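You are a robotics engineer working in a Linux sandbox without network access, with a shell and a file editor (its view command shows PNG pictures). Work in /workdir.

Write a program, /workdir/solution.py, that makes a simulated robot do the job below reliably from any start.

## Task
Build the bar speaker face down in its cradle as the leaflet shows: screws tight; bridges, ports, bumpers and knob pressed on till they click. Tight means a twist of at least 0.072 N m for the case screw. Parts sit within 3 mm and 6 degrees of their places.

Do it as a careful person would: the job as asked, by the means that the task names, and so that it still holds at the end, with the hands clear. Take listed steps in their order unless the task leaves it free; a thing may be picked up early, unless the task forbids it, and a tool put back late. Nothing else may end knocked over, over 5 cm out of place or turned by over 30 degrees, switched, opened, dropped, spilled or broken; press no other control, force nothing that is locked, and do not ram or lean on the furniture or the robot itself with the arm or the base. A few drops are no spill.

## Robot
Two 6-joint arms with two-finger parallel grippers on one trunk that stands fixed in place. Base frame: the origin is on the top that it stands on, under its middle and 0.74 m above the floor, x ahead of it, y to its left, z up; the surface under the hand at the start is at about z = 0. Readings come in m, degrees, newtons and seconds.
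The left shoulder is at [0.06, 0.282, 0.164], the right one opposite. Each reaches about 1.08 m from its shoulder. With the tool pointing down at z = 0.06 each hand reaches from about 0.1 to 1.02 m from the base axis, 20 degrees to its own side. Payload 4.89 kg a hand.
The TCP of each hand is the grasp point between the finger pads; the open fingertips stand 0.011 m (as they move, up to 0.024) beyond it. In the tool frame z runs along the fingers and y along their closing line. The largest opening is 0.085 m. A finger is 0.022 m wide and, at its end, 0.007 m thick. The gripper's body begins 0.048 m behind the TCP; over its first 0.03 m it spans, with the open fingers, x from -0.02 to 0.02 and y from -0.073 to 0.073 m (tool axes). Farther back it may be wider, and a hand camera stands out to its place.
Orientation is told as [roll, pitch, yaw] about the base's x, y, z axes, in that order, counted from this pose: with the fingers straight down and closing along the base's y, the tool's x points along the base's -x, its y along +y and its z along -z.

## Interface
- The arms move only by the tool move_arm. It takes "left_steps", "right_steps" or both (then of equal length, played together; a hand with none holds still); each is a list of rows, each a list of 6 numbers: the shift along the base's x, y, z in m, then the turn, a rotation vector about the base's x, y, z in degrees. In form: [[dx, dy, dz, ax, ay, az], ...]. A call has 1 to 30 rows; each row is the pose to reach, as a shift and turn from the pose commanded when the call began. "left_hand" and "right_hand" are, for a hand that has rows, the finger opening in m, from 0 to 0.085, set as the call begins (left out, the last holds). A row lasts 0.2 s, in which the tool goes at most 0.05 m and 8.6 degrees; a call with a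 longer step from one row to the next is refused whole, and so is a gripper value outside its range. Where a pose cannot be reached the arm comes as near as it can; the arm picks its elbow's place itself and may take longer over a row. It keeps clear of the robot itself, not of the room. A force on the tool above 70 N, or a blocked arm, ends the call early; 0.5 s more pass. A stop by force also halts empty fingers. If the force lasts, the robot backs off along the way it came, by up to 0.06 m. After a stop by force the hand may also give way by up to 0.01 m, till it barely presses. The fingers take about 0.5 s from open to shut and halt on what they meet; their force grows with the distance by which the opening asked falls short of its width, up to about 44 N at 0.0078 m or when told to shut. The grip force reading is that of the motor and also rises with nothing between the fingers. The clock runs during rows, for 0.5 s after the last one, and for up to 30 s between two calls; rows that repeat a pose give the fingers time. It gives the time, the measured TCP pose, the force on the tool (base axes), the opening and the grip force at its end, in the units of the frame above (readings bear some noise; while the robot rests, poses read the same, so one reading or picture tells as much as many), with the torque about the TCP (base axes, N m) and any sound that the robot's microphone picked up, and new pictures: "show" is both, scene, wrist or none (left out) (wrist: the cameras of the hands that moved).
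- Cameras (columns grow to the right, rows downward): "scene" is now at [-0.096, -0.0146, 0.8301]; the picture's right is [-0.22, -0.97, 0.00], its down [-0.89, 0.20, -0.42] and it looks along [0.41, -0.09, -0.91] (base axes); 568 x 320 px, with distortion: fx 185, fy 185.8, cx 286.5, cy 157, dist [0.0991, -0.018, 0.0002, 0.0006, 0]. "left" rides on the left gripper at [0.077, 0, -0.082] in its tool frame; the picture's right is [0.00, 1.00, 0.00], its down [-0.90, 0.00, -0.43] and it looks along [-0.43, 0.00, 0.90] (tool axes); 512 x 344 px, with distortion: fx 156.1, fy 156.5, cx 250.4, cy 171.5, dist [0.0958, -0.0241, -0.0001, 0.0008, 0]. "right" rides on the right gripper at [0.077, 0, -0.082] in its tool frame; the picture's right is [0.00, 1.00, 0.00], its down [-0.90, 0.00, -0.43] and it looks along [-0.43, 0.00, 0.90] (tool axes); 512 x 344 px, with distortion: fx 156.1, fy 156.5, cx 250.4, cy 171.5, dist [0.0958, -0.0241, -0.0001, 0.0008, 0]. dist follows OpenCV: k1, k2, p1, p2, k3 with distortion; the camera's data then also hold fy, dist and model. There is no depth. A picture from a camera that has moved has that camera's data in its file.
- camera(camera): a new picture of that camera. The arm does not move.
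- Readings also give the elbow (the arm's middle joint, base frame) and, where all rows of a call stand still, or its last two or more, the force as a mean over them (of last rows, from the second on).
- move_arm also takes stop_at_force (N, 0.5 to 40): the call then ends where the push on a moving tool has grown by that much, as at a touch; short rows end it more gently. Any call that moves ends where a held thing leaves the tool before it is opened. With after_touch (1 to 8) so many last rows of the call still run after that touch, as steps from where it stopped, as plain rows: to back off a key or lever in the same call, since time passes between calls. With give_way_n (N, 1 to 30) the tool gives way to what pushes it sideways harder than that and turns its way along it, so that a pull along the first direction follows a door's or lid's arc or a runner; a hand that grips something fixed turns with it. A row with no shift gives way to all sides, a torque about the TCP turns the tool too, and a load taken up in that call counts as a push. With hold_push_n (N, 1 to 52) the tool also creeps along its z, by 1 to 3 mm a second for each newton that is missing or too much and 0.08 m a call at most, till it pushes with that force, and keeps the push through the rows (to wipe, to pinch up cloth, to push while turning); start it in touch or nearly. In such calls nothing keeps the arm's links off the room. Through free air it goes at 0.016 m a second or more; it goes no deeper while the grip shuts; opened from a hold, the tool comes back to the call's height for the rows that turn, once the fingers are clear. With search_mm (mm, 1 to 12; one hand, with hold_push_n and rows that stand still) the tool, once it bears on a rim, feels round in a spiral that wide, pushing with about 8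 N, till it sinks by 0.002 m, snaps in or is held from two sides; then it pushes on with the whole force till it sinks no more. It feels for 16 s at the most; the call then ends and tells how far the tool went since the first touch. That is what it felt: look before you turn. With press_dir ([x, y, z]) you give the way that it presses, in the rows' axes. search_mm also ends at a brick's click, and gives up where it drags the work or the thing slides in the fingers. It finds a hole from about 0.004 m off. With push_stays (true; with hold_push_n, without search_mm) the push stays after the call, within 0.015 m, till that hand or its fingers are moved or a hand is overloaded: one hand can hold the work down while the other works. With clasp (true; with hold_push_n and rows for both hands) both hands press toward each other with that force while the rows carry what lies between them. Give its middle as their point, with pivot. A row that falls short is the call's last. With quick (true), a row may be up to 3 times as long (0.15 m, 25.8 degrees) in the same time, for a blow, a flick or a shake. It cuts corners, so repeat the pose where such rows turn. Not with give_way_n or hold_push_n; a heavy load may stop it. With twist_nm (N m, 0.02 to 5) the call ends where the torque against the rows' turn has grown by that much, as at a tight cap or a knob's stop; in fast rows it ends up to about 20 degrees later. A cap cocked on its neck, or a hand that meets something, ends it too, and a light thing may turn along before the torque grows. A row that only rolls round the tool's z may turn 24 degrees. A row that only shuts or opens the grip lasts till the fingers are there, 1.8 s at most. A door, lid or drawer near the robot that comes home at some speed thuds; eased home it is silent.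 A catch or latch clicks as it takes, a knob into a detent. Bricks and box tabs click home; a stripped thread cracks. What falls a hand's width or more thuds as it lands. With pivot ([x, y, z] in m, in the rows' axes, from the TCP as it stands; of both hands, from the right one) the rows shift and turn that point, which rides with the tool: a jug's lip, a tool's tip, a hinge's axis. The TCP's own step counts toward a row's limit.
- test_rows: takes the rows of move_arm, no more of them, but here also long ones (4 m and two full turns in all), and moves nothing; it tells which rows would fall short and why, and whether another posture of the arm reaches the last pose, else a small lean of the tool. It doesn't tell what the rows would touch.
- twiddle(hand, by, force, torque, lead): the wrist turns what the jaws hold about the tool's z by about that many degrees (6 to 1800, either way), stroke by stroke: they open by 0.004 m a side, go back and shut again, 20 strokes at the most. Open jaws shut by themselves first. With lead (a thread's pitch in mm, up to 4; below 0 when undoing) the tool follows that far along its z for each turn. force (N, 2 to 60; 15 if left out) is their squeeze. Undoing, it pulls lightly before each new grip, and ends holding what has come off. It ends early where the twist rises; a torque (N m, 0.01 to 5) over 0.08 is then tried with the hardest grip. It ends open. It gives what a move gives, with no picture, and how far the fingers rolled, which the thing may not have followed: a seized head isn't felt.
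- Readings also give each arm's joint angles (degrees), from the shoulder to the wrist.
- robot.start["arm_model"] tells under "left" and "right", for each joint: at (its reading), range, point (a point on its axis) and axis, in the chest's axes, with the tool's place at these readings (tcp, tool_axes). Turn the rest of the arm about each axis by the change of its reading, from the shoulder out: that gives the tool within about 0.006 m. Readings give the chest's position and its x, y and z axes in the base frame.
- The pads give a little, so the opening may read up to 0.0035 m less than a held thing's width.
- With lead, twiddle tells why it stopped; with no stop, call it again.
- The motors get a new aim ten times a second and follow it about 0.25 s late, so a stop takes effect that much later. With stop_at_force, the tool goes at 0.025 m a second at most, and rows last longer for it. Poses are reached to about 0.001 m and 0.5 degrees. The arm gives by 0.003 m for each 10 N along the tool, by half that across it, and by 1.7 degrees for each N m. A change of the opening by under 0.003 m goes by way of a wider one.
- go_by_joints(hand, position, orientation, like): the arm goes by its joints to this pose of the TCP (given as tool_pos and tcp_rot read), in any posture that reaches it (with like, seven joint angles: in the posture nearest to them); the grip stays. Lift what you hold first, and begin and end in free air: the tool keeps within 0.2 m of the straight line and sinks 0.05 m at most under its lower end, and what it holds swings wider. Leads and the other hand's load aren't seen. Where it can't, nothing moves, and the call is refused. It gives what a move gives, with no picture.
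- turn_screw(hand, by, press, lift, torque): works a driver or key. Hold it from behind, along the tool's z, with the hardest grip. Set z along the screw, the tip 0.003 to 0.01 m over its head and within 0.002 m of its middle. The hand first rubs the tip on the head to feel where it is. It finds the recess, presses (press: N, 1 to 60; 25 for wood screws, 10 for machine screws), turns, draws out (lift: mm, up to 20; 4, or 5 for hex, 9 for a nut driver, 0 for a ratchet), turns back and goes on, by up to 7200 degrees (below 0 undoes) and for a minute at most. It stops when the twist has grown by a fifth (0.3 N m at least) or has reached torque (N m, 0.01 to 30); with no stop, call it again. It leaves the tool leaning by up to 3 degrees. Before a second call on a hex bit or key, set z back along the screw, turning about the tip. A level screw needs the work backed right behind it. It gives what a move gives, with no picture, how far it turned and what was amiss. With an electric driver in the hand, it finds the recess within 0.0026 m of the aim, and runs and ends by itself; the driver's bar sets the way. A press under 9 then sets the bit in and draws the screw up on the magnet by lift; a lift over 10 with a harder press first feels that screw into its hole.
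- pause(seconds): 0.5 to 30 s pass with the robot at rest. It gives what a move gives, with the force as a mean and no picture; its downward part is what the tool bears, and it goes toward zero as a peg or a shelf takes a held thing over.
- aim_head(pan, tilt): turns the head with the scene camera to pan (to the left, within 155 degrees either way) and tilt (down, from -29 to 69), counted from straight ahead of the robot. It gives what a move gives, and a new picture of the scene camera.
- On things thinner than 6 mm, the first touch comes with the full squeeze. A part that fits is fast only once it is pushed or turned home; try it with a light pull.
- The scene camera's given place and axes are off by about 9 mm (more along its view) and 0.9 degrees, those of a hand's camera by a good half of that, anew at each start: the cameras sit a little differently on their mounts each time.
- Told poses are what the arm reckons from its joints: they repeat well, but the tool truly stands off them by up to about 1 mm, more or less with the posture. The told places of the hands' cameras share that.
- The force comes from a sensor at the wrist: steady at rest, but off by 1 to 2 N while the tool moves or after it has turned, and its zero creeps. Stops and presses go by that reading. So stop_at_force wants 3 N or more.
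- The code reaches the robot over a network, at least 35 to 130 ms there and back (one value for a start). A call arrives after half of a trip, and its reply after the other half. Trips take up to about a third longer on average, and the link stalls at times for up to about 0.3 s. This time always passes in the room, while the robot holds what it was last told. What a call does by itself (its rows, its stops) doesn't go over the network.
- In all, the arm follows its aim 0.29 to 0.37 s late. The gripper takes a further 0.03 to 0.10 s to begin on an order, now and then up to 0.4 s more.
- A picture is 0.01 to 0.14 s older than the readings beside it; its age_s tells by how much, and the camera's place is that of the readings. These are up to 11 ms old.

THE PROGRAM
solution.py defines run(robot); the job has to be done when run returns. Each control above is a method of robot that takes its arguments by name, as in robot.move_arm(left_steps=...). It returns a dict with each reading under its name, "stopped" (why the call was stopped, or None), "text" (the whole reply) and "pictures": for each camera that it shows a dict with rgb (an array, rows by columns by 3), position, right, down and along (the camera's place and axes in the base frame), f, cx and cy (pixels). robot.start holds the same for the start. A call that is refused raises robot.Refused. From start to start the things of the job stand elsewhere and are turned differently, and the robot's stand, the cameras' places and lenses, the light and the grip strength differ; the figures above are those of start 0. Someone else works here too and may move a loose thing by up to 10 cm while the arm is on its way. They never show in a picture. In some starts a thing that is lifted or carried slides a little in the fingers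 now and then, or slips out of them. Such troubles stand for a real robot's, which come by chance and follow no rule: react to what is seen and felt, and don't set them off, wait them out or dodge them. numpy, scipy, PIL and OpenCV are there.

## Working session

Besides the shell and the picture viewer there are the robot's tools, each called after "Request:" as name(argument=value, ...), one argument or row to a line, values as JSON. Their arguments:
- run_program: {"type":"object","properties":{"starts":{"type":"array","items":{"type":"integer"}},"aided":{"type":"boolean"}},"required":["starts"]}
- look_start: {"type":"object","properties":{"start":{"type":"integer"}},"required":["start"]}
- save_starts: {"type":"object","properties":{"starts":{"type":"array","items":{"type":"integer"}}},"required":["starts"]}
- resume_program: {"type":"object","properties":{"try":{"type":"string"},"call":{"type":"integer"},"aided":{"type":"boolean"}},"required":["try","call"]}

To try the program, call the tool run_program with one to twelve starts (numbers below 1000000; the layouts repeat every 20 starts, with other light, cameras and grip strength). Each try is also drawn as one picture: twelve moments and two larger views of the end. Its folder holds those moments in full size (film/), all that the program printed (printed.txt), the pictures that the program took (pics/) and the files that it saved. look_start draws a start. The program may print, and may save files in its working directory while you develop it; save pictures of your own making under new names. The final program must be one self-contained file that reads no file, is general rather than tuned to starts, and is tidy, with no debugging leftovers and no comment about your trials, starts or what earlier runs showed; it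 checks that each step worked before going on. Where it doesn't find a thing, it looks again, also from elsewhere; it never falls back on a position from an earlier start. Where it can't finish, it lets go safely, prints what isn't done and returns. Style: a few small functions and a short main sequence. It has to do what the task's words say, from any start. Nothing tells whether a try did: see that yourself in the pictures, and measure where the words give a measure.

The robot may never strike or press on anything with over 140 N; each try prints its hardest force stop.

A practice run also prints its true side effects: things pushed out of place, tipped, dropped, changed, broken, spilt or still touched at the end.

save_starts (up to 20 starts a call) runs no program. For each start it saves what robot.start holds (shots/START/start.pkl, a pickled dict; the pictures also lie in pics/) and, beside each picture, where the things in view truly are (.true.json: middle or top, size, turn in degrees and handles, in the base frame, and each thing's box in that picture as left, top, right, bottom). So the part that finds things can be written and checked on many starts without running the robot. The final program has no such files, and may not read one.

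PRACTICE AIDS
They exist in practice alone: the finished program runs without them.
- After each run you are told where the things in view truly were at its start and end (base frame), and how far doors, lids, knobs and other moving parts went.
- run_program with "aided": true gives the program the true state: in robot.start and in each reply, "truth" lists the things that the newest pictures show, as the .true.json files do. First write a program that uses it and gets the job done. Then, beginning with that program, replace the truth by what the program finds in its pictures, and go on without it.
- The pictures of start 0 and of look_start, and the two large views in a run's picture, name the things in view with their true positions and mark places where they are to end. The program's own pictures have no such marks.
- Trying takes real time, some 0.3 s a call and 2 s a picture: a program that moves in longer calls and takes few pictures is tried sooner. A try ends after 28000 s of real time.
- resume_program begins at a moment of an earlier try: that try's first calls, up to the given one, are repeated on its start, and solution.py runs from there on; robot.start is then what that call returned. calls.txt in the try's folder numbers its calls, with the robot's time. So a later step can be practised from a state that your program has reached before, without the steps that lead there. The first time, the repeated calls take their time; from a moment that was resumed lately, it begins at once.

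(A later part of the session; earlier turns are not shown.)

```bash
cd /workdir && ls && wc -l src/* && cat build.sh && cat src/10_geometry.py src/20_kinds.py src/30_view.py
```

```text
build.sh
dev
pics
runs
shots
solution.py
src
start0
tools
v
  195 src/10_geometry.py
  165 src/20_kinds.py
  201 src/30_view.py
  185 src/35_find.py
  141 src/37_strays.py
  170 src/40_arm.py
   90 src/50_bench.py
  196 src/60_worker.py
  254 src/70_handling.py
  206 src/80_build.py
   39 src/90_main.py
 1842 total
#!/bin/bash
# build.sh dev/eX.py : development build;  build.sh : final build
cd /workdir
if [ -n "$1" ]; then cat src/[1-9]*.py dev/hook.py $1 > solution.py; else cat src/[1-9]*.py | grep -v '^ *log(' > solution.py; fi
python -c "import solution"; wc -l solution.py
"""Builds the bar speaker in its cradle, in the order of the leaflet.

Lengths are in mm, angles in degrees, and poses are 4 x 4 matrices in the base frame.
"""
import itertools
import re
from collections import namedtuple
from dataclasses import dataclass, replace
from functools import cache, cached_property

import cv2
import numpy as np
from numpy.lib.stride_tricks import sliding_window_view
from scipy.ndimage import binary_opening, gaussian_filter1d
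from scipy.spatial import cKDTree
from scipy.spatial.distance import cdist
from scipy.spatial.transform import Rotation

cv2.setNumThreads(1)


class Trouble(Exception):
    """A step did not work out."""


# ---------------------------------------------------------------- geometry

def frame(x=0.0, y=0.0, z=0.0, roll=0.0, pitch=0.0, yaw=0.0):
    pose = np.eye(4)
    pose[:3, :3] = Rotation.from_euler("xyz", [roll, pitch, yaw], degrees=True).as_matrix()
    pose[:3, 3] = x, y, z
    return pose


def angles(pose):
    """Roll, pitch and yaw."""
    return np.degrees([np.arctan2(pose[2, 1], pose[2, 2]), -np.arcsin(np.clip(pose[2, 0], -1, 1)),
                       np.arctan2(pose[1, 0], pose[0, 0])])


def tilt(pose):
    return np.degrees(np.arccos(np.clip(pose[2, 2], -1, 1)))


def is_toppled(pose):
    return tilt(pose) > 55


def wrap(angle, period=360):
    return (angle + period / 2) % period - period / 2


def raised(pose, height):
    return frame(z=height) @ pose


def at_height(pose, z):
    return raised(pose, z - pose[2, 3])


def turned(pose, yaw):
    """Turned about the upright through its origin."""
    return frame(*pose[:3, 3], yaw=yaw) @ frame(*-pose[:3, 3]) @ pose


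def apply(pose, points):
    return np.asarray(points, float) @ pose[:3, :3].T + pose[:3, 3]


def apart(a, b):
    """Level distance between two poses."""
    return np.linalg.norm(a[:2, 3] - b[:2, 3])


def unit(vectors):
    return vectors / (np.linalg.norm(vectors, axis=-1, keepdims=True) + 1e-12)


inverse = np.linalg.inv

# An upright box, or a cylinder of diameter `length` where there is no width.
Solid = namedtuple("Solid", "x y bottom top length width", defaults=[None])


def grown(s, by):
    return Solid(s.x, s.y, s.bottom - by, s.top + by, s.length + 2 * by, s.width and s.width + 2 * by)


def distance(solids, points):
    """Roughly how far the points are from the nearest solid; below zero inside it."""
    nearest = np.full(points.shape[:-1], np.inf)
    for s in solids:
        x, y, z = points[..., 0] - s.x, points[..., 1] - s.y, points[..., 2]
        if s.width is None:
            side = np.hypot(x, y) - s.length / 2
        else:
            side = np.maximum(abs(x) - s.length / 2, abs(y) - s.width / 2)
        nearest = np.minimum(nearest, np.maximum(side, np.maximum(s.bottom - z, z - s.top)))
    return nearest


def balls(points, radius=0.0):
    """Balls are rows of x, y, z and radius."""
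    return np.c_[points, np.full(len(points), radius)]


def gap_between(a, b):
    """The least gap between two sets of balls."""
    return np.min(cdist(a[:, :3], b[:, :3]) - a[:, 3:] - b[:, 3])


def pierced(solids, points, eye, behind=False):
    """Whether a solid lies on the way from each point to the eye, or also behind the point."""
    rays = eye - points + 1e-9
    hit = np.zeros(len(points), bool)
    for s in solids:
        origins = points - (s.x, s.y, (s.bottom + s.top) / 2)
        half = np.array([s.length, s.width or s.length, s.top - s.bottom]) / 2
        low, high = (-half - origins) / rays, (half - origins) / rays
        enter, leave = np.minimum(low, high).max(1), np.maximum(low, high).min(1)
        if s.width is None:
            square = np.sum(rays[:, :2] ** 2, 1)
            middle = -np.sum(origins[:, :2] * rays[:, :2], 1) / square
            chord = np.sqrt(np.maximum(middle ** 2 - (np.sum(origins[:, :2] ** 2, 1) - half[0] ** 2) / square, 0))
            enter, leave = np.maximum(enter, middle - chord), np.minimum(leave, middle + chord)
        hit |= (leave > enter) & (enter < 1) & (behind | (leave > 0))
    return hit


# Edges are rows of a point and its tangent.

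def line(a, b):
    a, b = np.array(a, float), np.array(b, float)
    count = int(2 * np.sqrt(np.linalg.norm(b - a))) + 1
    return np.c_[a + (np.arange(count)[:, None] + 0.5) / count * (b - a), np.tile(unit(b - a), (count, 1))]


def ring(x, y, z, diameter):
    a = np.linspace(0, 2 * np.pi, int(np.clip(diameter, 10, 24)) * 2, endpoint=False)
    return np.c_[x + diameter / 2 * np.cos(a), y + diameter / 2 * np.sin(a), z + 0 * a, -np.sin(a), np.cos(a), 0 * a]


def corners(x, y, length, width):
    return [(x + i * length / 2, y + j * width / 2) for i, j in ((-1, -1), (1, -1), (1, 1), (-1, 1))]


def rectangle(x, y, z, length, width):
    points = [(*corner, z) for corner in corners(x, y, length, width)]
    return [line(points[i - 1], points[i]) for i in range(4)]


def edges_of(s, eye):
    """The edges of a solid, for a cylinder with the two sides that bound it as the eye sees it."""
    if s.width is None:
        centre = np.array([s.x, s.y])
        toward = eye[:2] - centre
        spread = np.arccos(min(1, s.length / 2 / (np.linalg.norm(toward) + 1e-9)))
        feet = [centre + s.length / 2 * np.array([np.cos(a), np.sin(a)])
                for a in np.arctan2(toward[1], toward[0]) + np.array([-spread, spread])]
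        level = [ring(s.x, s.y, z, s.length) for z in (s.bottom, s.top)]
    else:
        feet = corners(s.x, s.y, s.length, s.width)
        level = rectangle(s.x, s.y, s.bottom, s.length, s.width) + rectangle(s.x, s.y, s.top, s.length, s.width)
    return level + [line((*foot, s.bottom), (*foot, s.top)) for foot in feet]


def wireframe(solids):
    return np.vstack([edge for s in solids for edge in edges_of(s, np.array([1e4, 0, 0]))])


def skeleton(solids):
    """Points along the edges of the solids."""
    return wireframe(solids)[:, :3]


def tippings(step, steepest):
    """Turns that tip the z axis all ways, about a step apart."""
    return [frame(pitch=tipped, yaw=yaw) for tipped in range(0, min(steepest, 180) + 1, step)
            for yaw in np.linspace(0, 360, int(360 / step * np.sin(np.radians(tipped))) + 1, endpoint=False)]


def normals(edges, eye):
    """Across the edges and across the line of sight."""
    return unit(np.cross(edges[:, 3:], eye - edges[:, :3]))


def silhouette(solids, eye):
    """Points on the outline that the eye sees, and their outward normals."""
    edges = np.vstack([edge for s in solids for edge in edges_of(s, eye)])
    edges = edges[abs(np.sum(edges[:, 3:] * unit(eye - edges[:, :3]), 1)) < 0.95]
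    points, across = edges[:, :3], normals(edges, eye)
    inner, outer = (pierced(solids, points + side * 0.1 * across, eye, behind=True) for side in (-1, 1))
    return points[inner != outer], (across * np.where(inner, 1, -1)[:, None])[inner != outer]


# ---------------------------------------------------------------- the things
# Each has its origin under its middle and stands as it is built in.

MAT, GREEN, ORANGE, BLUE, WOOD, DARK, GREY, HIDDEN = range(8)

# Where the fingertips go, the hand's yaw, the width between the pads, how poor a grip it is,
# and whether the part can be built in from it.
Grip = namedtuple("Grip", "x y tip yaw width cost final", defaults=[0, True])

# How a part lies: spun about its own axis, then tipped over.
Lie = namedtuple("Lie", "tilt spin", defaults=[90])
UPRIGHT, ON_SIDE, UPSIDE_DOWN = Lie(0), Lie(90), Lie(180)


@dataclass(eq=False)
class Kind:
    name: str
    body: list
    outline: list = ()      # solids whose silhouette shows well
    marks: list = ()        # other edges that show well
    vague: list = ()        # solids around whatever spoils those edges
    spots: tuple = ()       # points that differ in colour from a second set; on a green thing they are greener
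    faint: float = 0.08     # a contrast of those spots that tells nothing
    colours: tuple = (GREY,)
    proof: float = 0.95     # the score that a stray one needs, so that nothing else of its colour is taken for it
    shade: float = 0.3      # how much brightness counts against hue at its edges
    period: int = 0         # the turn after which it looks the same; 0 if it is round
    grips: list = ()
    leans: tuple = (0, 20, 32, 45, 60, -18)     # of a hand that grips it
    spare: float = 14.0     # how much wider than it the fingers come
    squeeze: float = 7.0    # and how much narrower they are told to shut
    toppled: tuple = ()     # how else it may come to lie
    roll: float = 81.0      # by how much a hand can right it in one go

    @cached_property
    def points(self):
        return skeleton(self.body)

    @cached_property
    def size(self):
        return max(s.length for s in self.body)

    @cached_property
    def waist(self):
        """The middle of its widest part."""
        return next(np.array([0, 0, (s.bottom + s.top) / 2]) for s in self.body if s.length == self.size)

    def resting(self, place, yaw, lie):
        """Its pose with the waist over this place of what it rests on, and the top tipped toward the yaw."""
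        pose = frame(pitch=lie.tilt, yaw=yaw) @ frame(*-self.waist, yaw=lie.spin)
        return frame(*place) @ raised(pose, -apply(pose, self.points)[:, 2].min())


@dataclass(eq=False)
class Thing:
    kind: Kind
    pose: np.ndarray
    sure: bool = True       # not so a part that was only seen from afar, and dimly or at a new place

    @property
    def middle(self):
        return apply(self.pose, self.kind.waist)


def gap_to(things, points):
    """How far each of the points is from the nearest of the things."""
    gaps = [distance(t.kind.body, apply(inverse(t.pose), points)) for t in things]
    return np.min(gaps, 0) if gaps else np.full(np.shape(points)[:-1], np.inf)


def rings(places, z, diameter):
    return [ring(x, y, z, diameter) for x, y in places]


def dots(edges):
    return np.vstack(edges)[:, :3]


def cell_ribs(*rows):
    return dots([line((a, side * y, 6.5), (b, side * y, 6.5))
                 for a, b in ((-51, -47), (-13, -6)) for y in rows for side in (-1, 1)])


DRIVER_PLACES = [(-112, 0), (112, 0)]
SCREW_PLACES = corners(0, 0, 320.8, 70.4)
PORT_PLACES = [(-78, 25), (78, 25)]
BUMPER_PLACES = [(-123, 0), (123, 0)]
KNOB_PLACE = (48, -12)

CRADLE_PLATE = Solid(0, 0, 0, 11.3, 379, 124)
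CRADLE_STOPS = [Solid(x, y, 11, 35, 44, 15) for x, y in corners(0, 0, 240, 106)] + [Solid(x, 0, 11, 35, 15, 44) for x in (-178, 178)]
CRADLE_TABS = [s for side in (-1, 1) for s in (Solid(202 * side, 0, 0, 4, 26, 28), Solid(204 * side, 0, 4, 9, 11))]
CRADLE = Kind("cradle", [CRADLE_PLATE] + CRADLE_STOPS + CRADLE_TABS, [CRADLE_PLATE], vague=CRADLE_STOPS + CRADLE_TABS, period=180)

LEAFLET = Kind("leaflet", [Solid(0, 0.15 * z, z - 11, z + 11, 420, 193 - 0.72 * z) for z in range(0, 265, 22)],
               marks=[line((-210, -96.5, 1), (210, -96.5, 1))] + [line((x, -96, 0), (x, 39, 265)) for x in (-210, 210)],
               period=360)

POSTS = [Solid(x, y, 0, 43, 11) for x, y in SCREW_PLACES] + [Solid(x, 0, 0, 39, 8) for x in (-152, -72, 72, 152)]
WALLS = [s for side in (-1, 1) for s in (Solid(0, 43.7 * side, 0, 23.4, 340, 2.6), Solid(168.7 * side, 0, 0, 23.4, 2.6, 90))]
HOUSING = Kind("front housing", [Solid(0, 0, 0, 1.2, 340, 90)] + WALLS + POSTS,
               [Solid(0, 0, 0.4, 23.4, 339.7, 90)], rings(DRIVER_PLACES, 1, 47.1),
               vague=[grown(s, 1) for s in POSTS], spots=(cell_ribs(20.4), cell_ribs(12, 28)), colours=(DARK, GREY), period=360,
               grips=[grip for yaw in (0, 180) for grip in (Grip(-5, 0, 3.3, yaw, 43), Grip(0, -43.7, 8, yaw, 2.7, 25),
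                                                           Grip(0, 43.7, 8, yaw, 2.7, 25))],
               leans=(0,), spare=7, squeeze=9, toppled=(ON_SIDE, Lie(-90)))

SHELL_BOX, HUMP = Solid(0, 0, 0.4, 22.3, 339.8, 89.7), Solid(-16, 0, 22, 38, 57, 40)
SHELL_FITTINGS = [Solid(x, y, 21, top, size) for places, top, size in (
    (PORT_PLACES, 22, 19), (SCREW_PLACES, 27, 9), (BUMPER_PLACES, 27, 5), ([KNOB_PLACE], 22, 10)) for x, y in places]
SHELL = Kind("rear shell", [SHELL_BOX, HUMP], [SHELL_BOX],
             rings(PORT_PLACES, 22.1, 18.8) + rings([KNOB_PLACE], 22.1, 10.2) + rings(SCREW_PLACES, 22.1, 5.1),
             vague=[HUMP], spots=(dots(rings(PORT_PLACES, 22, 10)), dots(rings(PORT_PLACES, 22, 30))), period=360,
             grips=[Grip(-5, 0, 24.5, yaw, 40) for yaw in (0, 180)], leans=(0,), squeeze=9, toppled=(ON_SIDE, Lie(-90)))

MESH_FLOOR = (0, 0, 1.7)
MESH = Kind("mesh disc", [Solid(0, 0, 0, 6, 55)], marks=[ring(0, 0, 6, 55.4)],
            grips=[Grip(0, 0, 1, 0, 55)], leans=(0, 20, 32, 45, -18), squeeze=5.5, toppled=(UPSIDE_DOWN,), roll=100)

DRIVER = Kind("driver", [Solid(0, 0, 0, 6, 55), Solid(0, 0, 6, 22, 36), Solid(0, 0, 22, 24, 33.9)],
              marks=[ring(0, 0, 24, 33.9), ring(0, 0, 6, 55)],
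              spots=(dots([ring(0, 0, 18.5, 36.5)]), dots([ring(0, 0, 24, 20)])), grips=[Grip(0, 0, 14, 0, 36)],
              toppled=(Lie(120), UPSIDE_DOWN), roll=126)

BRIDGE = Kind("bridge", [Solid(0, 0, 0, 8, 94, 16)], marks=rectangle(0, 0, 8, 94, 16.1) + rings([(-40, 0), (40, 0)], 8, 5),
              period=180, grips=[Grip(x, 0, 1.2, 0, 16, x / 4, x == 0) for x in (0, 26, 38)], toppled=(ON_SIDE,))

BOARD_FITTINGS = [Solid(-11, 6, 1, 19.5, 18, 20), Solid(10, -12, 1, 14, 14, 14), Solid(10, -12, 14, 48, 6)]
BOARD = Kind("sound board", [Solid(0, 0, 0, 1.6, 48, 58)] + BOARD_FITTINGS,
             marks=rectangle(0, 0, 1.6, 48, 58) + [ring(10, -12, 48, 6)], vague=[grown(s, 1.5) for s in BOARD_FITTINGS[:2]],
             spots=(dots([ring(10, -12, 14, 11)]), dots([ring(-11, 6, 19.5, 10)])), colours=(GREEN,), proof=0.45, period=360,
             grips=[Grip(-13, 6, 6, yaw, 20) for yaw in (0, 180)] + [Grip(10, -12, 24, yaw, 6, 0, False) for yaw in range(0, 360, 20)],
             toppled=tuple(Lie(110, spin) for spin in range(0, 360, 90)))

CELL = Kind("cell pack", [Solid(0, 0, 0, 19, 65, 37)], [Solid(0, 0, 5, 15.4, 63.4, 36)],
            vague=[Solid(x, y, 0, 19, 8) for x, y in corners(0, 0, 63, 36)], colours=(BLUE,), proof=0.6, period=180,
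            spots=(dots([line((-12, y, 19), (12, y, 19)) for y in (-8, -5, 5, 8)]), dots([line((x, -9, 19), (x, 9, 19)) for x in (-21, 21)])),
            grips=[Grip(0, 0, 5, 0, 37), Grip(12, 0, 3, 0, 37, 6, False), Grip(0, 0, 3, 90, 65, 6, False)],
            toppled=(ON_SIDE, UPSIDE_DOWN))

SCREW = Kind("screw", [Solid(0, 0, 0, 16, 4), Solid(0, 0, 16, 20, 8.6)], marks=[ring(0, 0, 19.8, 8.2)], shade=0.1, proof=0.55,
             grips=[Grip(x, 0, 9, 0, 9, abs(x)) for x in (0, 6, -6)] + [Grip(4, 0, 2, 0, 9, 10, False)], toppled=(Lie(81), UPSIDE_DOWN))

BORE = dots([ring(0, 0, 0, 2.5)]), dots([ring(0, 0, 0, 10)])

BUMPER_BODY = [Solid(0, 0, 0, 6, 18.4), Solid(0, 0, 6, 11, 19.2), Solid(0, 0, 11, 12, 17)]
BUMPER = Kind("bumper", BUMPER_BODY, BUMPER_BODY, spots=BORE, faint=0.3, colours=(ORANGE,), proof=0.8,
              grips=[Grip(0, 0, 2, 0, 20)], toppled=(ON_SIDE, UPSIDE_DOWN))

PORT_BODY = [Solid(0, 0, 0, 14, 17), Solid(0, 0, 14, 22, 26.3)]
PORT = Kind("port", PORT_BODY, PORT_BODY, [ring(0, 0, 22, 13.8)], colours=(DARK, GREY),
            spots=(dots([ring(0, 0, 22, 9)]), dots([ring(0, 0, 22, 20)])),
            grips=[Grip(0, 0, 15.5, 0, 27), Grip(2, 0, 3, 0, 27, 10, False)], toppled=(Lie(73), UPSIDE_DOWN))

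KNOB = Kind("knob", [Solid(0, 0, 0, 14, 26), Solid(0, 0, 14, 15, 24.2)], marks=[ring(0, 0, 14.8, 24.2)],
            spots=BORE, faint=0.3, grips=[Grip(0, 0, 1.5, 0, 26)], toppled=(ON_SIDE, UPSIDE_DOWN))

MAST = [Solid(-3, 0, 0, 85, 96), Solid(-20, 0, 85, 105, 190, 58), Solid(-30, 0, 100, 800, 100, 60)]
STAND = MAST + [Solid(60, y, 0, 100, 152) for y in (-420, 420)]
COLLARS = [Solid(60, y, 36, 75, 204) for y in (-420, 420)]      # around the arms' feet; parts can lie under them

HALVES = [HOUSING, SHELL]
SMALL_PARTS = [MESH, DRIVER, BRIDGE, BOARD, CELL, BUMPER, PORT, KNOB]


# ---------------------------------------------------------------- pictures

FINGER = [(0, 6, 8), (6, 11, 11), (11, 38, 14.5)]       # its thickness between two heights above its tip


def fingertip(gap):
    """How far the fingertips stand beyond the TCP."""
    return np.interp(gap, [0, 20, 40, 55, 70, 85], [24.3, 24.3, 22.9, 20.6, 16.8, 11.0])


def gripper_solids(gap):
    tip = -fingertip(gap)
    solids = [Solid(0, 0, tip + 58, 100, 40, 120 + gap * 0.3)]
    for side in (-1, 1):
        solids += [Solid(0, side * (gap + thick) / 2, tip + low, tip + high, 22, thick) for low, high, thick in FINGER]
        solids += [Solid(0, side * (gap / 2 + 12), tip + 38, tip + 58, 30, 32)]
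    return solids


def sample(image, pixels):
    pixels = np.asarray(pixels, np.float32)
    flat = pixels.reshape(len(pixels), -1, 2)
    values = cv2.remap(image, flat, None, cv2.INTER_CUBIC, borderMode=cv2.BORDER_REPLICATE)
    return values.reshape(pixels.shape[:-1] + image.shape[2:])


class View:
    """A picture of a hand camera, with where that camera and its hand were."""

    def __init__(self, picture, mount, hand, gap):
        self.rgb = np.asarray(picture["rgb"], np.float32)
        self.focus = np.array([picture["f"], picture["fy"]])
        self.centre = np.array([picture["cx"], picture["cy"]])
        self.distortion = np.array(picture["dist"], float)
        self.pose, self.hand, self.gap = hand @ mount, hand, gap

    @property
    def eye(self):
        return self.pose[:3, 3]

    def project(self, points):
        local = (points - self.eye) @ self.pose[:3, :3]
        depth = np.maximum(local[..., 2], 1e-3)
        x, y = local[..., 0] / depth, local[..., 1] / depth
        k1, k2, p1, p2, k3 = self.distortion
        r = np.minimum(x * x + y * y, 3.5)
        gain = 1 + r * (k1 + r * (k2 + r * k3)) + 2 * np.clip(p1 * y + p2 * x, -0.1, 0.1)
        return np.clip(np.stack([x * gain + p2 * r, y * gain + p1 * r], -1) * self.focus + self.centre, -3e3, 3e3)

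    def on_level(self, pixels, z):
        """Where the rays of these pixels meet the height z."""
        flat = cv2.undistortPointsIter((np.reshape(pixels, (-1, 1, 2)) - self.centre) / self.focus, np.eye(3),
                                       self.distortion, None, None, (cv2.TERM_CRITERIA_COUNT, 20, 0))[:, 0]
        rays = np.c_[flat, np.ones(len(flat))] @ self.pose[:3, :3].T
        return self.eye + rays * (z - self.eye[2]) / np.minimum(rays[:, 2:], -0.01)

    def filled_by(self, solids, pose):
        mask = np.zeros(self.rgb.shape[:2], np.uint8)
        for solid in solids:
            pixels = self.project(apply(pose, skeleton([solid])))
            cv2.fillConvexPoly(mask, cv2.convexHull(np.int32(pixels.round())), 1)
        return mask > 0

    @cached_property
    def clear(self):
        """The part of the picture that is off its rim and covered by neither the gripper nor the robot's stand."""
        pixels = np.moveaxis(np.indices(self.rgb.shape[:2])[::-1], 0, -1)
        coarse = pixels[1::3, 1::3]
        stand = pierced(STAND, self.on_level(coarse, 0), self.eye).reshape(coarse.shape[:2])
        inner = np.linalg.norm(pixels - self.centre, axis=-1) < 1.62 * self.focus[0]
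        inner &= cv2.resize(np.uint8(stand), inner.shape[::-1]) == 0
        mask = np.uint8(inner & ~self.filled_by(gripper_solids(self.gap), self.hand))
        return cv2.erode(mask, np.ones((5, 5)), borderValue=0) > 0

    @cached_property
    def mat_colour(self):
        """Found by a test that a warm or a cool cast does not upset."""
        pixels = cv2.blur(self.rgb, (4, 4))[::4, ::4]
        r, g, b = np.log(np.moveaxis(pixels, -1, 0) + 1)
        green = pixels[(2 * g - r - b > 0.2) & (abs(r - b) < 0.33) & (g > r - 0.04) & (pixels[..., 1] > 50)]
        return np.median(green, 0) if len(green) else np.full(3, 128.0)

    @cached_property
    def tones(self):
        """How green, how warm and how light each pixel is, with the mat as the measure."""
        r, g, b = np.moveaxis(cv2.GaussianBlur(self.rgb, (0, 0), 0.9) / self.mat_colour * (135, 165, 140), -1, 0)
        total = r + g + b
        return np.float32([(2 * g - r - b) / (total + 45), (r - b) / (total + 45), total / 440])

    @cached_property
    def colours(self):
        green, warm, light = self.tones
        return np.select([~self.clear, warm < -0.22, (warm > 0.25) & (abs(green + 0.11) < 0.08), warm > 0.09,
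                          green > 0.18, light < 0.26, green < 0.07],
                         [HIDDEN, BLUE, ORANGE, WOOD, GREEN, DARK, GREY], MAT).astype(np.uint8)

    @cached_property
    def grain(self):
        """For each pixel a complex number: how clear an edge is there, and twice the angle of its normal."""
        down, right = np.gradient(cv2.GaussianBlur(np.log(self.rgb + 30), (0, 0), 1.2), axis=(0, 1))
        grain = np.mean((right + 1j * down) ** 2, -1)
        return np.complex64(self.clear * grain / (abs(grain) + 0.02 ** 2))

    def under(self, image, points):
        """What an image of the picture's size holds at these points."""
        columns, rows = np.clip(self.project(points).round(), 0, np.array(image.shape[1::-1]) - 1).astype(int).T
        return image[rows.T, columns.T]

    def sees(self, points):
        return self.under(self.clear, points)

    def across(self, points, outward):
        """The pixels of edge points, and the directions across the edges in the picture."""
        pixels = self.project(points)
        along = self.project(points + 0.1 * unit(np.cross(self.eye - points, outward))) - pixels
        return pixels, unit(np.c_[-along[:, 1], along[:, 0]])

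    def find_edges(self, points, outward, reach, shade):
        """The clearest edge within reach of each point: its pixel, its normal and its contrast."""
        pixels, normal = self.across(points, outward)
        steps = np.arange(-reach - 2, reach + 2.1, 0.25)
        lines = pixels[:, None] + steps[:, None] * normal[:, None]
        sideways = (normal[:, ::-1] * (0.8, -0.8))[:, None]
        colours = sum(sample(self.rgb, lines + k * sideways) for k in (-1, 0, 1)) / 3
        mat = unit(self.mat_colour)
        colours = 2 * (colours - (1 - shade) * (colours @ mat)[..., None] * mat)
        slope = 4 * np.linalg.norm(gaussian_filter1d(colours, 2.4, axis=1, order=1), axis=2)[:, 7:-7]
        before, here, after = slope[:, :-2], slope[:, 1:-1], slope[:, 2:]
        peaks = here * ((here >= before) & (here >= after))
        best = np.arange(len(points)), np.argmax(peaks * (1 - 0.6 * (steps[8:-8] / reach) ** 2), 1)
        offset = steps[8:-8][best[1]] + np.clip((before - after)[best] / np.minimum(before - 2 * here + after, -1e-6)[best], -1, 1) / 8
        return pixels + offset[:, None] * normal, normal, peaks[best]


def exposed(kind, pose, points, view):
    """Which of these points of a thing the view shows."""
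    eye = apply(inverse(pose), view.eye)
    return view.sees(apply(pose, points)) & ~pierced([grown(s, -0.3) for s in kind.body], points, eye)


def covered(things, points, eye, behind=False):
    """Which points lie behind one of the things."""
    hidden = np.zeros(len(points), bool)
    for thing in things:
        back = inverse(thing.pose)
        hidden |= pierced([grown(s, 1) for s in thing.kind.body], apply(back, points), apply(back, eye), behind)
    return hidden


def seen_edges(kind, pose, view, others=()):
    """Points on the edges of a thing that the view shows, and their normals, in the thing's frame."""
    eye = apply(inverse(pose), view.eye)
    outline = kind.body if is_toppled(pose) else kind.outline
    points, outward = silhouette(outline, eye) if outline else np.empty((2, 0, 3))
    if kind.marks:
        marks = np.vstack(kind.marks)
        marks = marks[exposed(kind, pose, marks[:, :3], view)]
        points, outward = np.vstack([points, marks[:, :3]]), np.vstack([outward, normals(marks, eye)])
    there = apply(pose, points)
    seen = view.sees(there) & ~pierced(kind.vague, points, eye, behind=True) & ~covered(others, there, view.eye)
    return points[seen], outward[seen]


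Fit = namedtuple("Fit", "pose values support")      # the support is the share of the thing's edges that were found


def fit(kind, place, spread, views, reaches=(5, 3, 1.5), others=()):
    """Lays a thing on the edges in the views. place(values) gives its pose; the values start at 0 +- spread."""
    values, spread = np.zeros(len(spread)), np.array(spread, float)
    for reach in reaches:
        pose, matches = place(values), []
        shade = Kind.shade if is_toppled(pose) else kind.shade
        for view in views:
            points, outward = seen_edges(kind, pose, view, others)
            if len(points):
                matches.append((view, points, *view.find_edges(apply(pose, points), outward @ pose[:3, :3].T, reach, shade)))
        if not matches:
            return Fit(pose, values, 0.0)

        def misses(trial):
            there = place(trial)
            return np.concatenate([np.sum((view.project(apply(there, points)) - pixels) * normal, 1)
                                   for view, points, pixels, normal, _ in matches])

        contrast = np.concatenate([match[-1] for match in matches])
        trust = contrast ** 2 / (contrast ** 2 + 6 ** 2)
        miss, change = misses(values), np.zeros(len(values))
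        slopes = np.array([(misses(values + 0.01 * step) - miss) / 0.01 for step in np.eye(len(values))]).T
        for scale in np.geomspace(reach, reach / 5, 8):
            weighted = slopes.T * trust / (1 + ((miss + slopes @ change) / scale) ** 2)
            change = -np.linalg.solve(weighted @ slopes + np.diag(0.3 / spread ** 2), weighted @ miss + 0.3 * values / spread ** 2)
        values = values + change
    support = np.mean((abs(miss + slopes @ change) < 0.47 * reach) * np.clip(contrast / 3 - 0.7, 0, 1))
    return Fit(place(values), values, support)


def fit_level(kind, pose, views, reaches=(5, 3, 1.5), others=()):
    """Fits a thing that stands at a known height."""
    return fit(kind, lambda v: frame(v[0], v[1]) @ turned(pose, v[2]), [5, 5, 5], views, reaches, others)
```

```bash
cd /workdir && cat src/35_find.py src/37_strays.py
```

```text
# ---------------------------------------------------------------- finding things

CELL_SIZE = 4.0
BENCH = np.stack(np.meshgrid(np.arange(-80, 900, CELL_SIZE), np.arange(-900, 900, CELL_SIZE), [0.0], indexing="ij"), -1)[:, :, 0]

Sighting = namedtuple("Sighting", "score kind pose")


def cell_of(pose):
    return tuple(np.clip((pose[:2, 3] - BENCH[0, 0, :2]) // CELL_SIZE, 0, np.array(BENCH.shape[:2]) - 1).astype(int))


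def spot_bonus(kind, pose, views):
    """For how clearly the spots show that tell this kind, or this end of it, from another."""
    contrasts = []
    for view in views if kind.spots else ():
        spot, plain = (points[exposed(kind, pose, points, view)] for points in kind.spots)
        if len(spot) > 5 and len(plain) > 5:
            spot, plain = (sample(view.rgb, view.project(apply(pose, points))).mean(0) for points in (spot, plain))
            if GREEN in kind.colours:
                contrasts.append(2 * (spot[1] / spot.sum() - plain[1] / plain.sum()))
            else:
                contrasts.append(np.linalg.norm(3 * (spot - plain) - 2 * np.mean(spot - plain)) / np.linalg.norm(spot + plain))
    return np.clip(0.4 * np.mean(contrasts) / kind.faint - 0.4, -0.3, 0.3) if contrasts else 0.0


def best_sighting(guesses, views, reaches=(5, 3, 1.5)):
    """Of the guessed kinds and poses, the one that fits best."""
    best = Sighting(0.0, None, None)
    for kind, pose in guesses:
        found = fit_level(kind, pose, views, reaches)
        score = found.support + spot_bonus(kind, found.pose, views)
        if found.support > 0.3 and score > best.score:
            best = Sighting(score, kind, found.pose)
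    return best


def area_and_middle(pixels):
    moments = cv2.moments(cv2.convexHull(np.float32(pixels)))
    return moments["m00"], np.array([moments["m10"], moments["m01"]]) / max(moments["m00"], 1e-6)


def blobs(view):
    """The pixels of each patch that stands free on the mat."""
    wood = cv2.dilate(cv2.erode(np.uint8(view.colours == WOOD), np.ones((13, 13))), np.ones((17, 17))) > 0
    mask = cv2.morphologyEx(np.uint8((view.colours != MAT) & ~wood), cv2.MORPH_CLOSE, np.ones((3, 3)))
    count, labels, sizes, _ = cv2.connectedComponentsWithStats(cv2.morphologyEx(mask, cv2.MORPH_OPEN, np.ones((3, 3))))
    for label in range(1, count):
        if 25 < sizes[label, cv2.CC_STAT_AREA] < 9000:
            blob = labels == label
            around = view.colours[(cv2.dilate(np.uint8(blob), np.ones((5, 5))) > 0) & ~blob]
            if np.mean(around == MAT) > 0.6:
                yield np.argwhere(blob)[:, ::-1]


def guesses_for(blob, view):
    """The kinds and poses that would give a patch of this colour and size."""
    area, middle = area_and_middle(blob)
    _, size, yaw = cv2.minAreaRect(np.float32(view.on_level(blob, 4)[:, :2]))
    yaw += 90 * (size[1] > size[0])
    place = view.on_level(middle, 8)[0]
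    for kind in SMALL_PARTS:
        if np.isin(view.colours[blob[:, 1], blob[:, 0]], kind.colours).mean() > (0.15 if kind is BOARD else 0.35):
            for turn in range(0, 360, 30) if kind.period == 360 else [0]:
                pose = frame(*place[:2], yaw=yaw + turn)
                expected, expected_middle = area_and_middle(view.project(apply(pose, skeleton(kind.body[:3]))))
                if (0.3 if kind is BOARD else 0.5) < area / expected < 1.7:
                    yield kind, frame(*place - view.on_level(expected_middle, 8)[0]) @ pose


def distinct(sightings, sure_score):
    """The best of the sightings at each place."""
    things = []
    for score, kind, pose in sorted(sightings, key=lambda s: -s.score):
        if all(apart(t.pose, pose) > 16 and gap_to([t], apply(pose, (0, 0, 1))) > 3 for t in things):
            things.append(Thing(kind, pose, score > sure_score))
    return things


def find_small_parts(views, others):
    sightings = []
    for view in views:
        for blob in blobs(view):
            score, kind, pose = best_sighting(guesses_for(blob, view), [view])
            if score > 0.35 and gap_to(others, apply(pose, (0, 0, 1))) > 3:
                sightings.append(best_sighting([(kind, pose)], nearest_views(views, pose, 3), (3, 1.5)))
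    return distinct([s for s in sightings if s.score > 0.4], 0.7)


def screw_evidence(place, view, others):
    """How much less green than the mat around it the head of a screw at this place looks."""
    head = np.r_[place, 19]
    around = dots([ring(*head, 22)])
    around = around[unit(around - head)[:, :2] @ unit(view.eye[:2] - place) < 0.8]
    around = around[view.sees(around) & ~covered(others, around, view.eye, behind=True)]
    if len(around) < 14 or np.linalg.norm(head - view.eye) > 420 or covered(others, head[None], view.eye, behind=True)[0]:
        return None
    green = view.tones[0]
    return np.percentile(view.under(green, around), 10) - view.under(green, dots([ring(*head, 3)])).min()


def find_screws(views, others):
    """The standing screws, the clearest first."""
    sightings = []
    for view in views:
        green = cv2.GaussianBlur(view.tones[0], (0, 0), 1)
        dip = cv2.morphologyEx(green, cv2.MORPH_CLOSE, np.ones((15, 15))) - green
        on_mat = cv2.blur(np.float32(view.colours == MAT), (21, 21)) > 0.5
        for pixel in np.argwhere((dip > 0.025) & (green == cv2.erode(green, np.ones((5, 5)))) & on_mat & view.clear):
            place = view.on_level(pixel[::-1], 19)[0, :2]
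            near = [t for t in others if gap_to([t], np.r_[place, 10]) < 80]
            if (screw_evidence(place, view, near) or 0) > 0.02:
                evidence = [e for e in (screw_evidence(place, v, near) for v in views) if e is not None]
                if np.median(evidence) > 0.015:
                    sightings.append(Sighting(np.sum(evidence) / (len(evidence) + 1), SCREW, frame(*place)))
    return distinct(sightings, 0.025)


def chart(views, colours, z=0.0):
    """For each cell of the bench, how many views show one of these colours there, and how many show the cell."""
    seen = np.array([view.under(view.colours, BENCH + (0, 0, z)) for view in views])
    return np.isin(seen, colours).sum(0), (seen != HIDDEN).sum(0)


def find_rectangles(share, length, width, count=3):
    """Where a rectangle best covers the high cells of a chart, with low cells around it."""
    reach = int(length / 2 / CELL_SIZE) + 8
    offsets = np.moveaxis(np.mgrid[-reach:reach + 1, -reach:reach + 1, :1], 0, -1)[:, :, 0] * CELL_SIZE
    yaws, scores = range(-90, 90, 4), []
    for yaw in yaws:
        outside = distance([Solid(0, 0, -99, 99, length, width)], apply(frame(yaw=-yaw), offsets))
        inner, rim = outside < 0, abs(outside - 6) < 6
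        scores.append(cv2.filter2D(np.float32(share), -1, inner / inner.sum() - 0.7 * rim / rim.sum(),
                                   borderType=cv2.BORDER_CONSTANT))
    best, turn = np.max(scores, 0), np.argmax(scores, 0)
    for _ in range(count):
        cell = np.unravel_index(np.argmax(best), best.shape)
        yield frame(*BENCH[cell], yaw=yaws[turn[cell]])
        best[np.linalg.norm(BENCH - BENCH[cell], axis=-1) < 100] = -9


def find_cradle(views):
    wood, seen = chart(views, [WOOD], 11)
    return next(find_rectangles((2 * wood - seen) / np.maximum(seen, 1), 379, 124))


def half_sightings(kind, views, free, z, tilts):
    """How well the front housing or the rear shell fits the long grey patches at this height."""
    grey, seen = chart(views, [DARK, GREY], z + 14)
    for place in find_rectangles(np.where(free, (2 * grey - seen) / np.maximum(seen, 1), -1), 340, 45 if 90 in tilts else 90):
        near, ends = nearest_views(views, place), [place, turned(place, 180)]
        if not tilts:
            yield best_sighting([(kind, pose) for pose in ends], near, (9, 6, 3, 1.5))
        for pose, roll, shift in itertools.product(ends, tilts, range(-70, 71, 35) if 90 in tilts else [0]):
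            start = pose @ frame(shift, 0, z + 12, roll) @ frame(z=-12)
            found = fit(kind, lambda v: start @ frame(*v), [12, 12, 12, 12, 6, 6], near, (16, 12, 9, 6, 3, 1.5))
            yield Sighting(found.support + spot_bonus(kind, found.pose, near) - 0.1, kind, found.pose)


def find_halves(views, kinds, free):
    """Flat on the mat, propped on something or standing on one side."""
    for kind in kinds:
        best = Sighting(0.0, None, None)
        for z, tilts in [(0, ()), *((z, (0, -25, 25)) for z in (15, 35, 55)), (33, (90, -90))]:
            if best.score < 0.95:
                best = max(best, *half_sightings(kind, views, free, z, tilts), key=lambda s: s.score)
        log("half", kind.name, float(best.score), *([] if best.kind is None else [best.pose[:3, 3], angles(best.pose)]))
        if best.score > 0.8:
            yield Thing(kind, best.pose)


def find_leaflet(views, on_mat):
    """By its foot, a grey strip in every view."""
    grey, seen = chart(views, [GREY])
    feet = find_rectangles(np.where(on_mat, (2 * grey - seen) / np.maximum(seen, 1), 0), 420, 193, 1)
    poses = [turned(pose, 180 * (pose[0, 1] < 0)) @ frame(y=shift) for pose in feet for shift in (-30, -15, 0, 15)]
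    best = best_sighting([(LEAFLET, pose) for pose in poses], views, (9, 6, 3, 1.5))
    return Thing(LEAFLET, best.pose) if best.kind else None


def nearest_views(views, pose, count=5):
    views = [view for view in views if view.sees(pose[:3, 3])]
    return sorted(views, key=lambda view: np.linalg.norm(view.eye - pose[:3, 3]))[:count]


# ---------------------------------------------------------------- finding a part that has gone astray

def marks_on_shell(pose, view):
    """The pixels that stand out from the even top of the rear shell, other than its own holes, pegs and hump."""
    light = view.tones[2]
    usual = cv2.medianBlur(np.uint8(np.clip(150 * light, 1, 255)), 31) / 150
    top = view.filled_by([grown(SHELL_BOX, -3)._replace(bottom=22, top=22.3)], pose)
    own = view.filled_by([grown(s, 2.5) for s in SHELL_FITTINGS + [HUMP]], pose)
    return top & ~own & (abs(np.log(light / usual + 1e-3)) > 0.12)


def votes_for(kind, view, known):
    """For each pixel 1 on a new patch that may be of this kind, 0 on a known thing of its colour, else -2."""
    alike, light = view.colours == kind.colours[0], view.tones[2]
    new, marks = alike.copy(), False
    for thing in known:
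        filled = view.filled_by([grown(s, 2) for s in thing.kind.body], thing.pose) & view.clear
        if thing.kind is SHELL and kind is SCREW:
            marks = marks_on_shell(thing.pose, view)
        elif thing.kind in HALVES and kind.colours[0] == GREY and filled.any():
            filled &= light < 1.2 * np.percentile(light[filled], 85)
        elif thing.kind is CRADLE:
            filled = view.filled_by([grown(s, 2) for s in CRADLE_TABS], thing.pose)
        if kind.colours[0] in (GREY, *thing.kind.colours):
            new &= ~filled
    _, labels, sizes, _ = cv2.connectedComponentsWithStats(np.uint8(binary_opening(new | marks, np.ones((2, 2)))))
    lengths = np.hypot(sizes[:, cv2.CC_STAT_WIDTH], sizes[:, cv2.CC_STAT_HEIGHT]) * view.eye[2] / view.focus[0]
    return np.select([~(alike | marks), labels == 0, lengths[labels] < 2 * kind.size + 50], [-2, 0, 1], -2)


def odd_places(kind, views, known, cells, count):
    """Points over these cells of the bench where the views agree on something new that has the colour of this kind."""
    if len(views) < 2:
        return
    points = np.concatenate([BENCH[cells] + (0, 0, z) for z in range(3, 94, 3)])
    votes = np.array([view.under(votes_for(kind, view, known), points) for view in views])
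    points, votes = points[np.sum(votes > 0, 0) > 1], votes[:, np.sum(votes > 0, 0) > 1]
    weight = np.sum(votes * [view.sees(points) & ~covered(known, points, view.eye) for view in views], 0)
    gaps = gap_to(known, points)
    left = (weight > 0) & (gaps > 1) & (np.minimum(gaps, points[:, 2]) < np.ptp(kind.points, axis=0).max() + 4)
    for _ in range(count):
        points, weight = points[left], weight[left]
        if not len(points):
            return
        groups = cKDTree(points).query_ball_point(points[::len(points) // 500 + 1], 0.6 * kind.size)
        group = max(groups, key=lambda group: weight[group].sum())
        place = np.average(points[group], 0, weight[group])
        yield place
        left = np.linalg.norm((points - place)[:, :2], axis=1) > max(16, 0.7 * kind.size)


def overlap(kind, pose, view, votes):
    """How well a part at this pose matches the new patch of its colour, from 0 to 1."""
    inside, around = (view.filled_by([grown(s, by) for s in kind.body], pose) & view.clear for by in (0, 9))
    return 2 * np.sum(votes[inside] > 0) / (inside.sum() - 0.7 * np.sum(votes[inside] == 0) + np.sum(votes[around] > 0) + 1)


def edge_evidence(view, votes, points, tangents):
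    """For each tangent and each point, how clearly the view shows an edge that runs so through it."""
    pixels, *moved = (view.project(points + shift) @ (1, 1j) for shift in np.eye(4, 3, -1) / 10)
    along = np.tensordot(np.complex64(tangents), np.complex64(moved - pixels), 1) ** 2
    grain = view.under(view.grain * (1 + cv2.dilate(np.uint8(votes > 0), np.ones((7, 7)))), points)
    return -(grain * along.conj()).real / (abs(along) + 1e-4)


def propped_poses(place, kind, views, votes, near, play=12):
    """Of all attitudes and of small shifts from this place, those that lay a part best on the edges in the views."""
    middle = kind.points.mean(0)
    edges = wireframe(kind.body)[::len(kind.points) // 100 + 1] - (*middle, 0, 0, 0)
    radius = np.linalg.norm(edges[:, :3], axis=1).max()
    step = max(0.9, radius / 17)
    reach = int(radius / step) + 1
    grid = place + step * np.moveaxis(np.indices([2 * (reach + play) + 1] * 3) - reach - play, 0, -1)
    tangents = np.array([turn[:3, 2] for turn in tippings(20, 90)])
    evidence = sum(edge_evidence(*pair, grid, tangents) for pair in zip(views, votes))
    evidence[:, np.minimum(gap_to(near, grid), grid[..., 2]) < -step] = -len(views)
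    windows, found = sliding_window_view(evidence, [2 * play + 1] * 3, (1, 2, 3)), []
    steepest = max(lie.tilt for lie in kind.toppled) + 20
    for tipping, spin in itertools.product(tippings(12, steepest), range(0, kind.period or 1, 12)):
        turn = tipping @ frame(yaw=UPRIGHT.spin + spin)
        cells = np.round(apply(turn, edges[:, :3]) / step).astype(int) + reach
        scores = windows[(abs(apply(turn, edges[:, 3:]) @ tangents.T).argmax(1), *cells.T)].sum(0)
        shift = step * (np.array(np.unravel_index(scores.argmax(), scores.shape)) - play)
        found.append(Sighting(scores.max(), kind, frame(*place + shift) @ turn @ frame(*-middle)))
    for _ in range(10):
        pose = max(found, key=lambda s: s.score).pose
        yield pose
        found = [s for s in found if s.pose[:3, 2] @ pose[:3, 2] < 0.94 or apart(s.pose, pose) > 7]


def edge_match(kind, pose, views, near):
    """How well the views show the edges of a part at this pose, from 0 for chance to 1."""
    matches = []
    for view in views:
        points, outward = seen_edges(kind, pose, view, near)
        _, normal = view.across(apply(pose, points), outward @ pose[:3, :3].T)
        matches += list((view.under(view.grain, apply(pose, points)) * (normal @ (1, -1j)) ** 2).real)
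    return sum(matches) / (len(matches) + 15)


def holes_bonus(pose, views):
    """For how clearly the holes of a mesh disc show. Which way up it lies is left to be felt."""
    circles = apply(pose, [ring(0, 0, 3, size)[:, :3] for size in range(24, 41, 4)])
    ripple = [np.median(abs(np.diff(np.log(sample(view.rgb, view.project(circles)).mean(-1) + 20), axis=0))) for view in views]
    log("ripple", np.array(ripple))
    return np.clip(6 * np.median(ripple) - 0.3, -0.3, 0.2) - (tilt(pose) > 90)


def sighting(kind, pose, views, votes, near):
    """Scores a pose by colour, by edges, by what tells top from bottom, and by whether a part can rest so."""
    score = np.mean([overlap(kind, pose, *pair) for pair in zip(views, votes)]) * 0.6 + edge_match(kind, pose, views, near) * 1.4
    score += holes_bonus(pose, views) if kind is MESH else spot_bonus(kind, pose, views) * (0.5 + (tilt(pose) > 150))
    points = apply(pose, kind.points)
    gaps = np.minimum(gap_to([t for t in near if t.kind is not LEAFLET], points), points[:, 2])
    return Sighting(score - 2 * np.mean(gaps < -2) - (gaps.min() > 5) - kind.proof, kind, pose)


def floors_under(place, near):
    """The heights of the mat and of the level tops of things around this place."""
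    tops = [(t, s, t.pose[2, 3] + s.top) for t in near if tilt(t.pose) < 1 for s in t.kind.body]
    return {0, *(round(z, 1) for t, s, z in tops
                 if 0 < place[2] - z < 30 and distance([s], apply(inverse(t.pose), (*place[:2], z))) < 5)}


def sightings_at(place, kind, views, known):
    """How well a part fits here in each way that it may lie, on something level or propped; above 0 it is there."""
    near = [t for t in known if gap_to([t], place) < kind.size + 30]
    votes = [votes_for(kind, view, known) for view in views]
    middle, floors = kind.points.mean(0), floors_under(place, near)
    guesses = [(place, yaw, lie) for lie in (UPRIGHT, *kind.toppled)
               for yaw in range(0, 360 if lie.tilt % 180 else kind.period or 1, 30)]
    for pose in propped_poses(place, kind, views, votes, near):
        found = fit(kind, lambda v: pose @ frame(*middle + v[:3], *v[3:]) @ frame(*-middle), [3, 3, 3, 6, 6, 6], views, (5, 3, 2), near)
        yield Sighting(sighting(kind, found.pose, views, votes, near).score - (0.3 if kind is SCREW else 0.1), kind, found.pose)
        if not is_toppled(found.pose):
            guesses.append((apply(found.pose, middle), angles(found.pose)[2] - UPRIGHT.spin, UPRIGHT))
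    for floor, (spot, yaw, lie) in itertools.product(floors, guesses):
        pose = kind.resting((0, 0, floor), yaw, lie)
        shift = frame(*(spot - apply(pose, middle))[:2])
        found = fit(kind, lambda v: shift @ frame(v[0], v[1], yaw=v[2]) @ pose, [6, 6, 20], views, (8, 5, 3, 2), near)
        yield sighting(kind, found.pose, views, votes, near)
```

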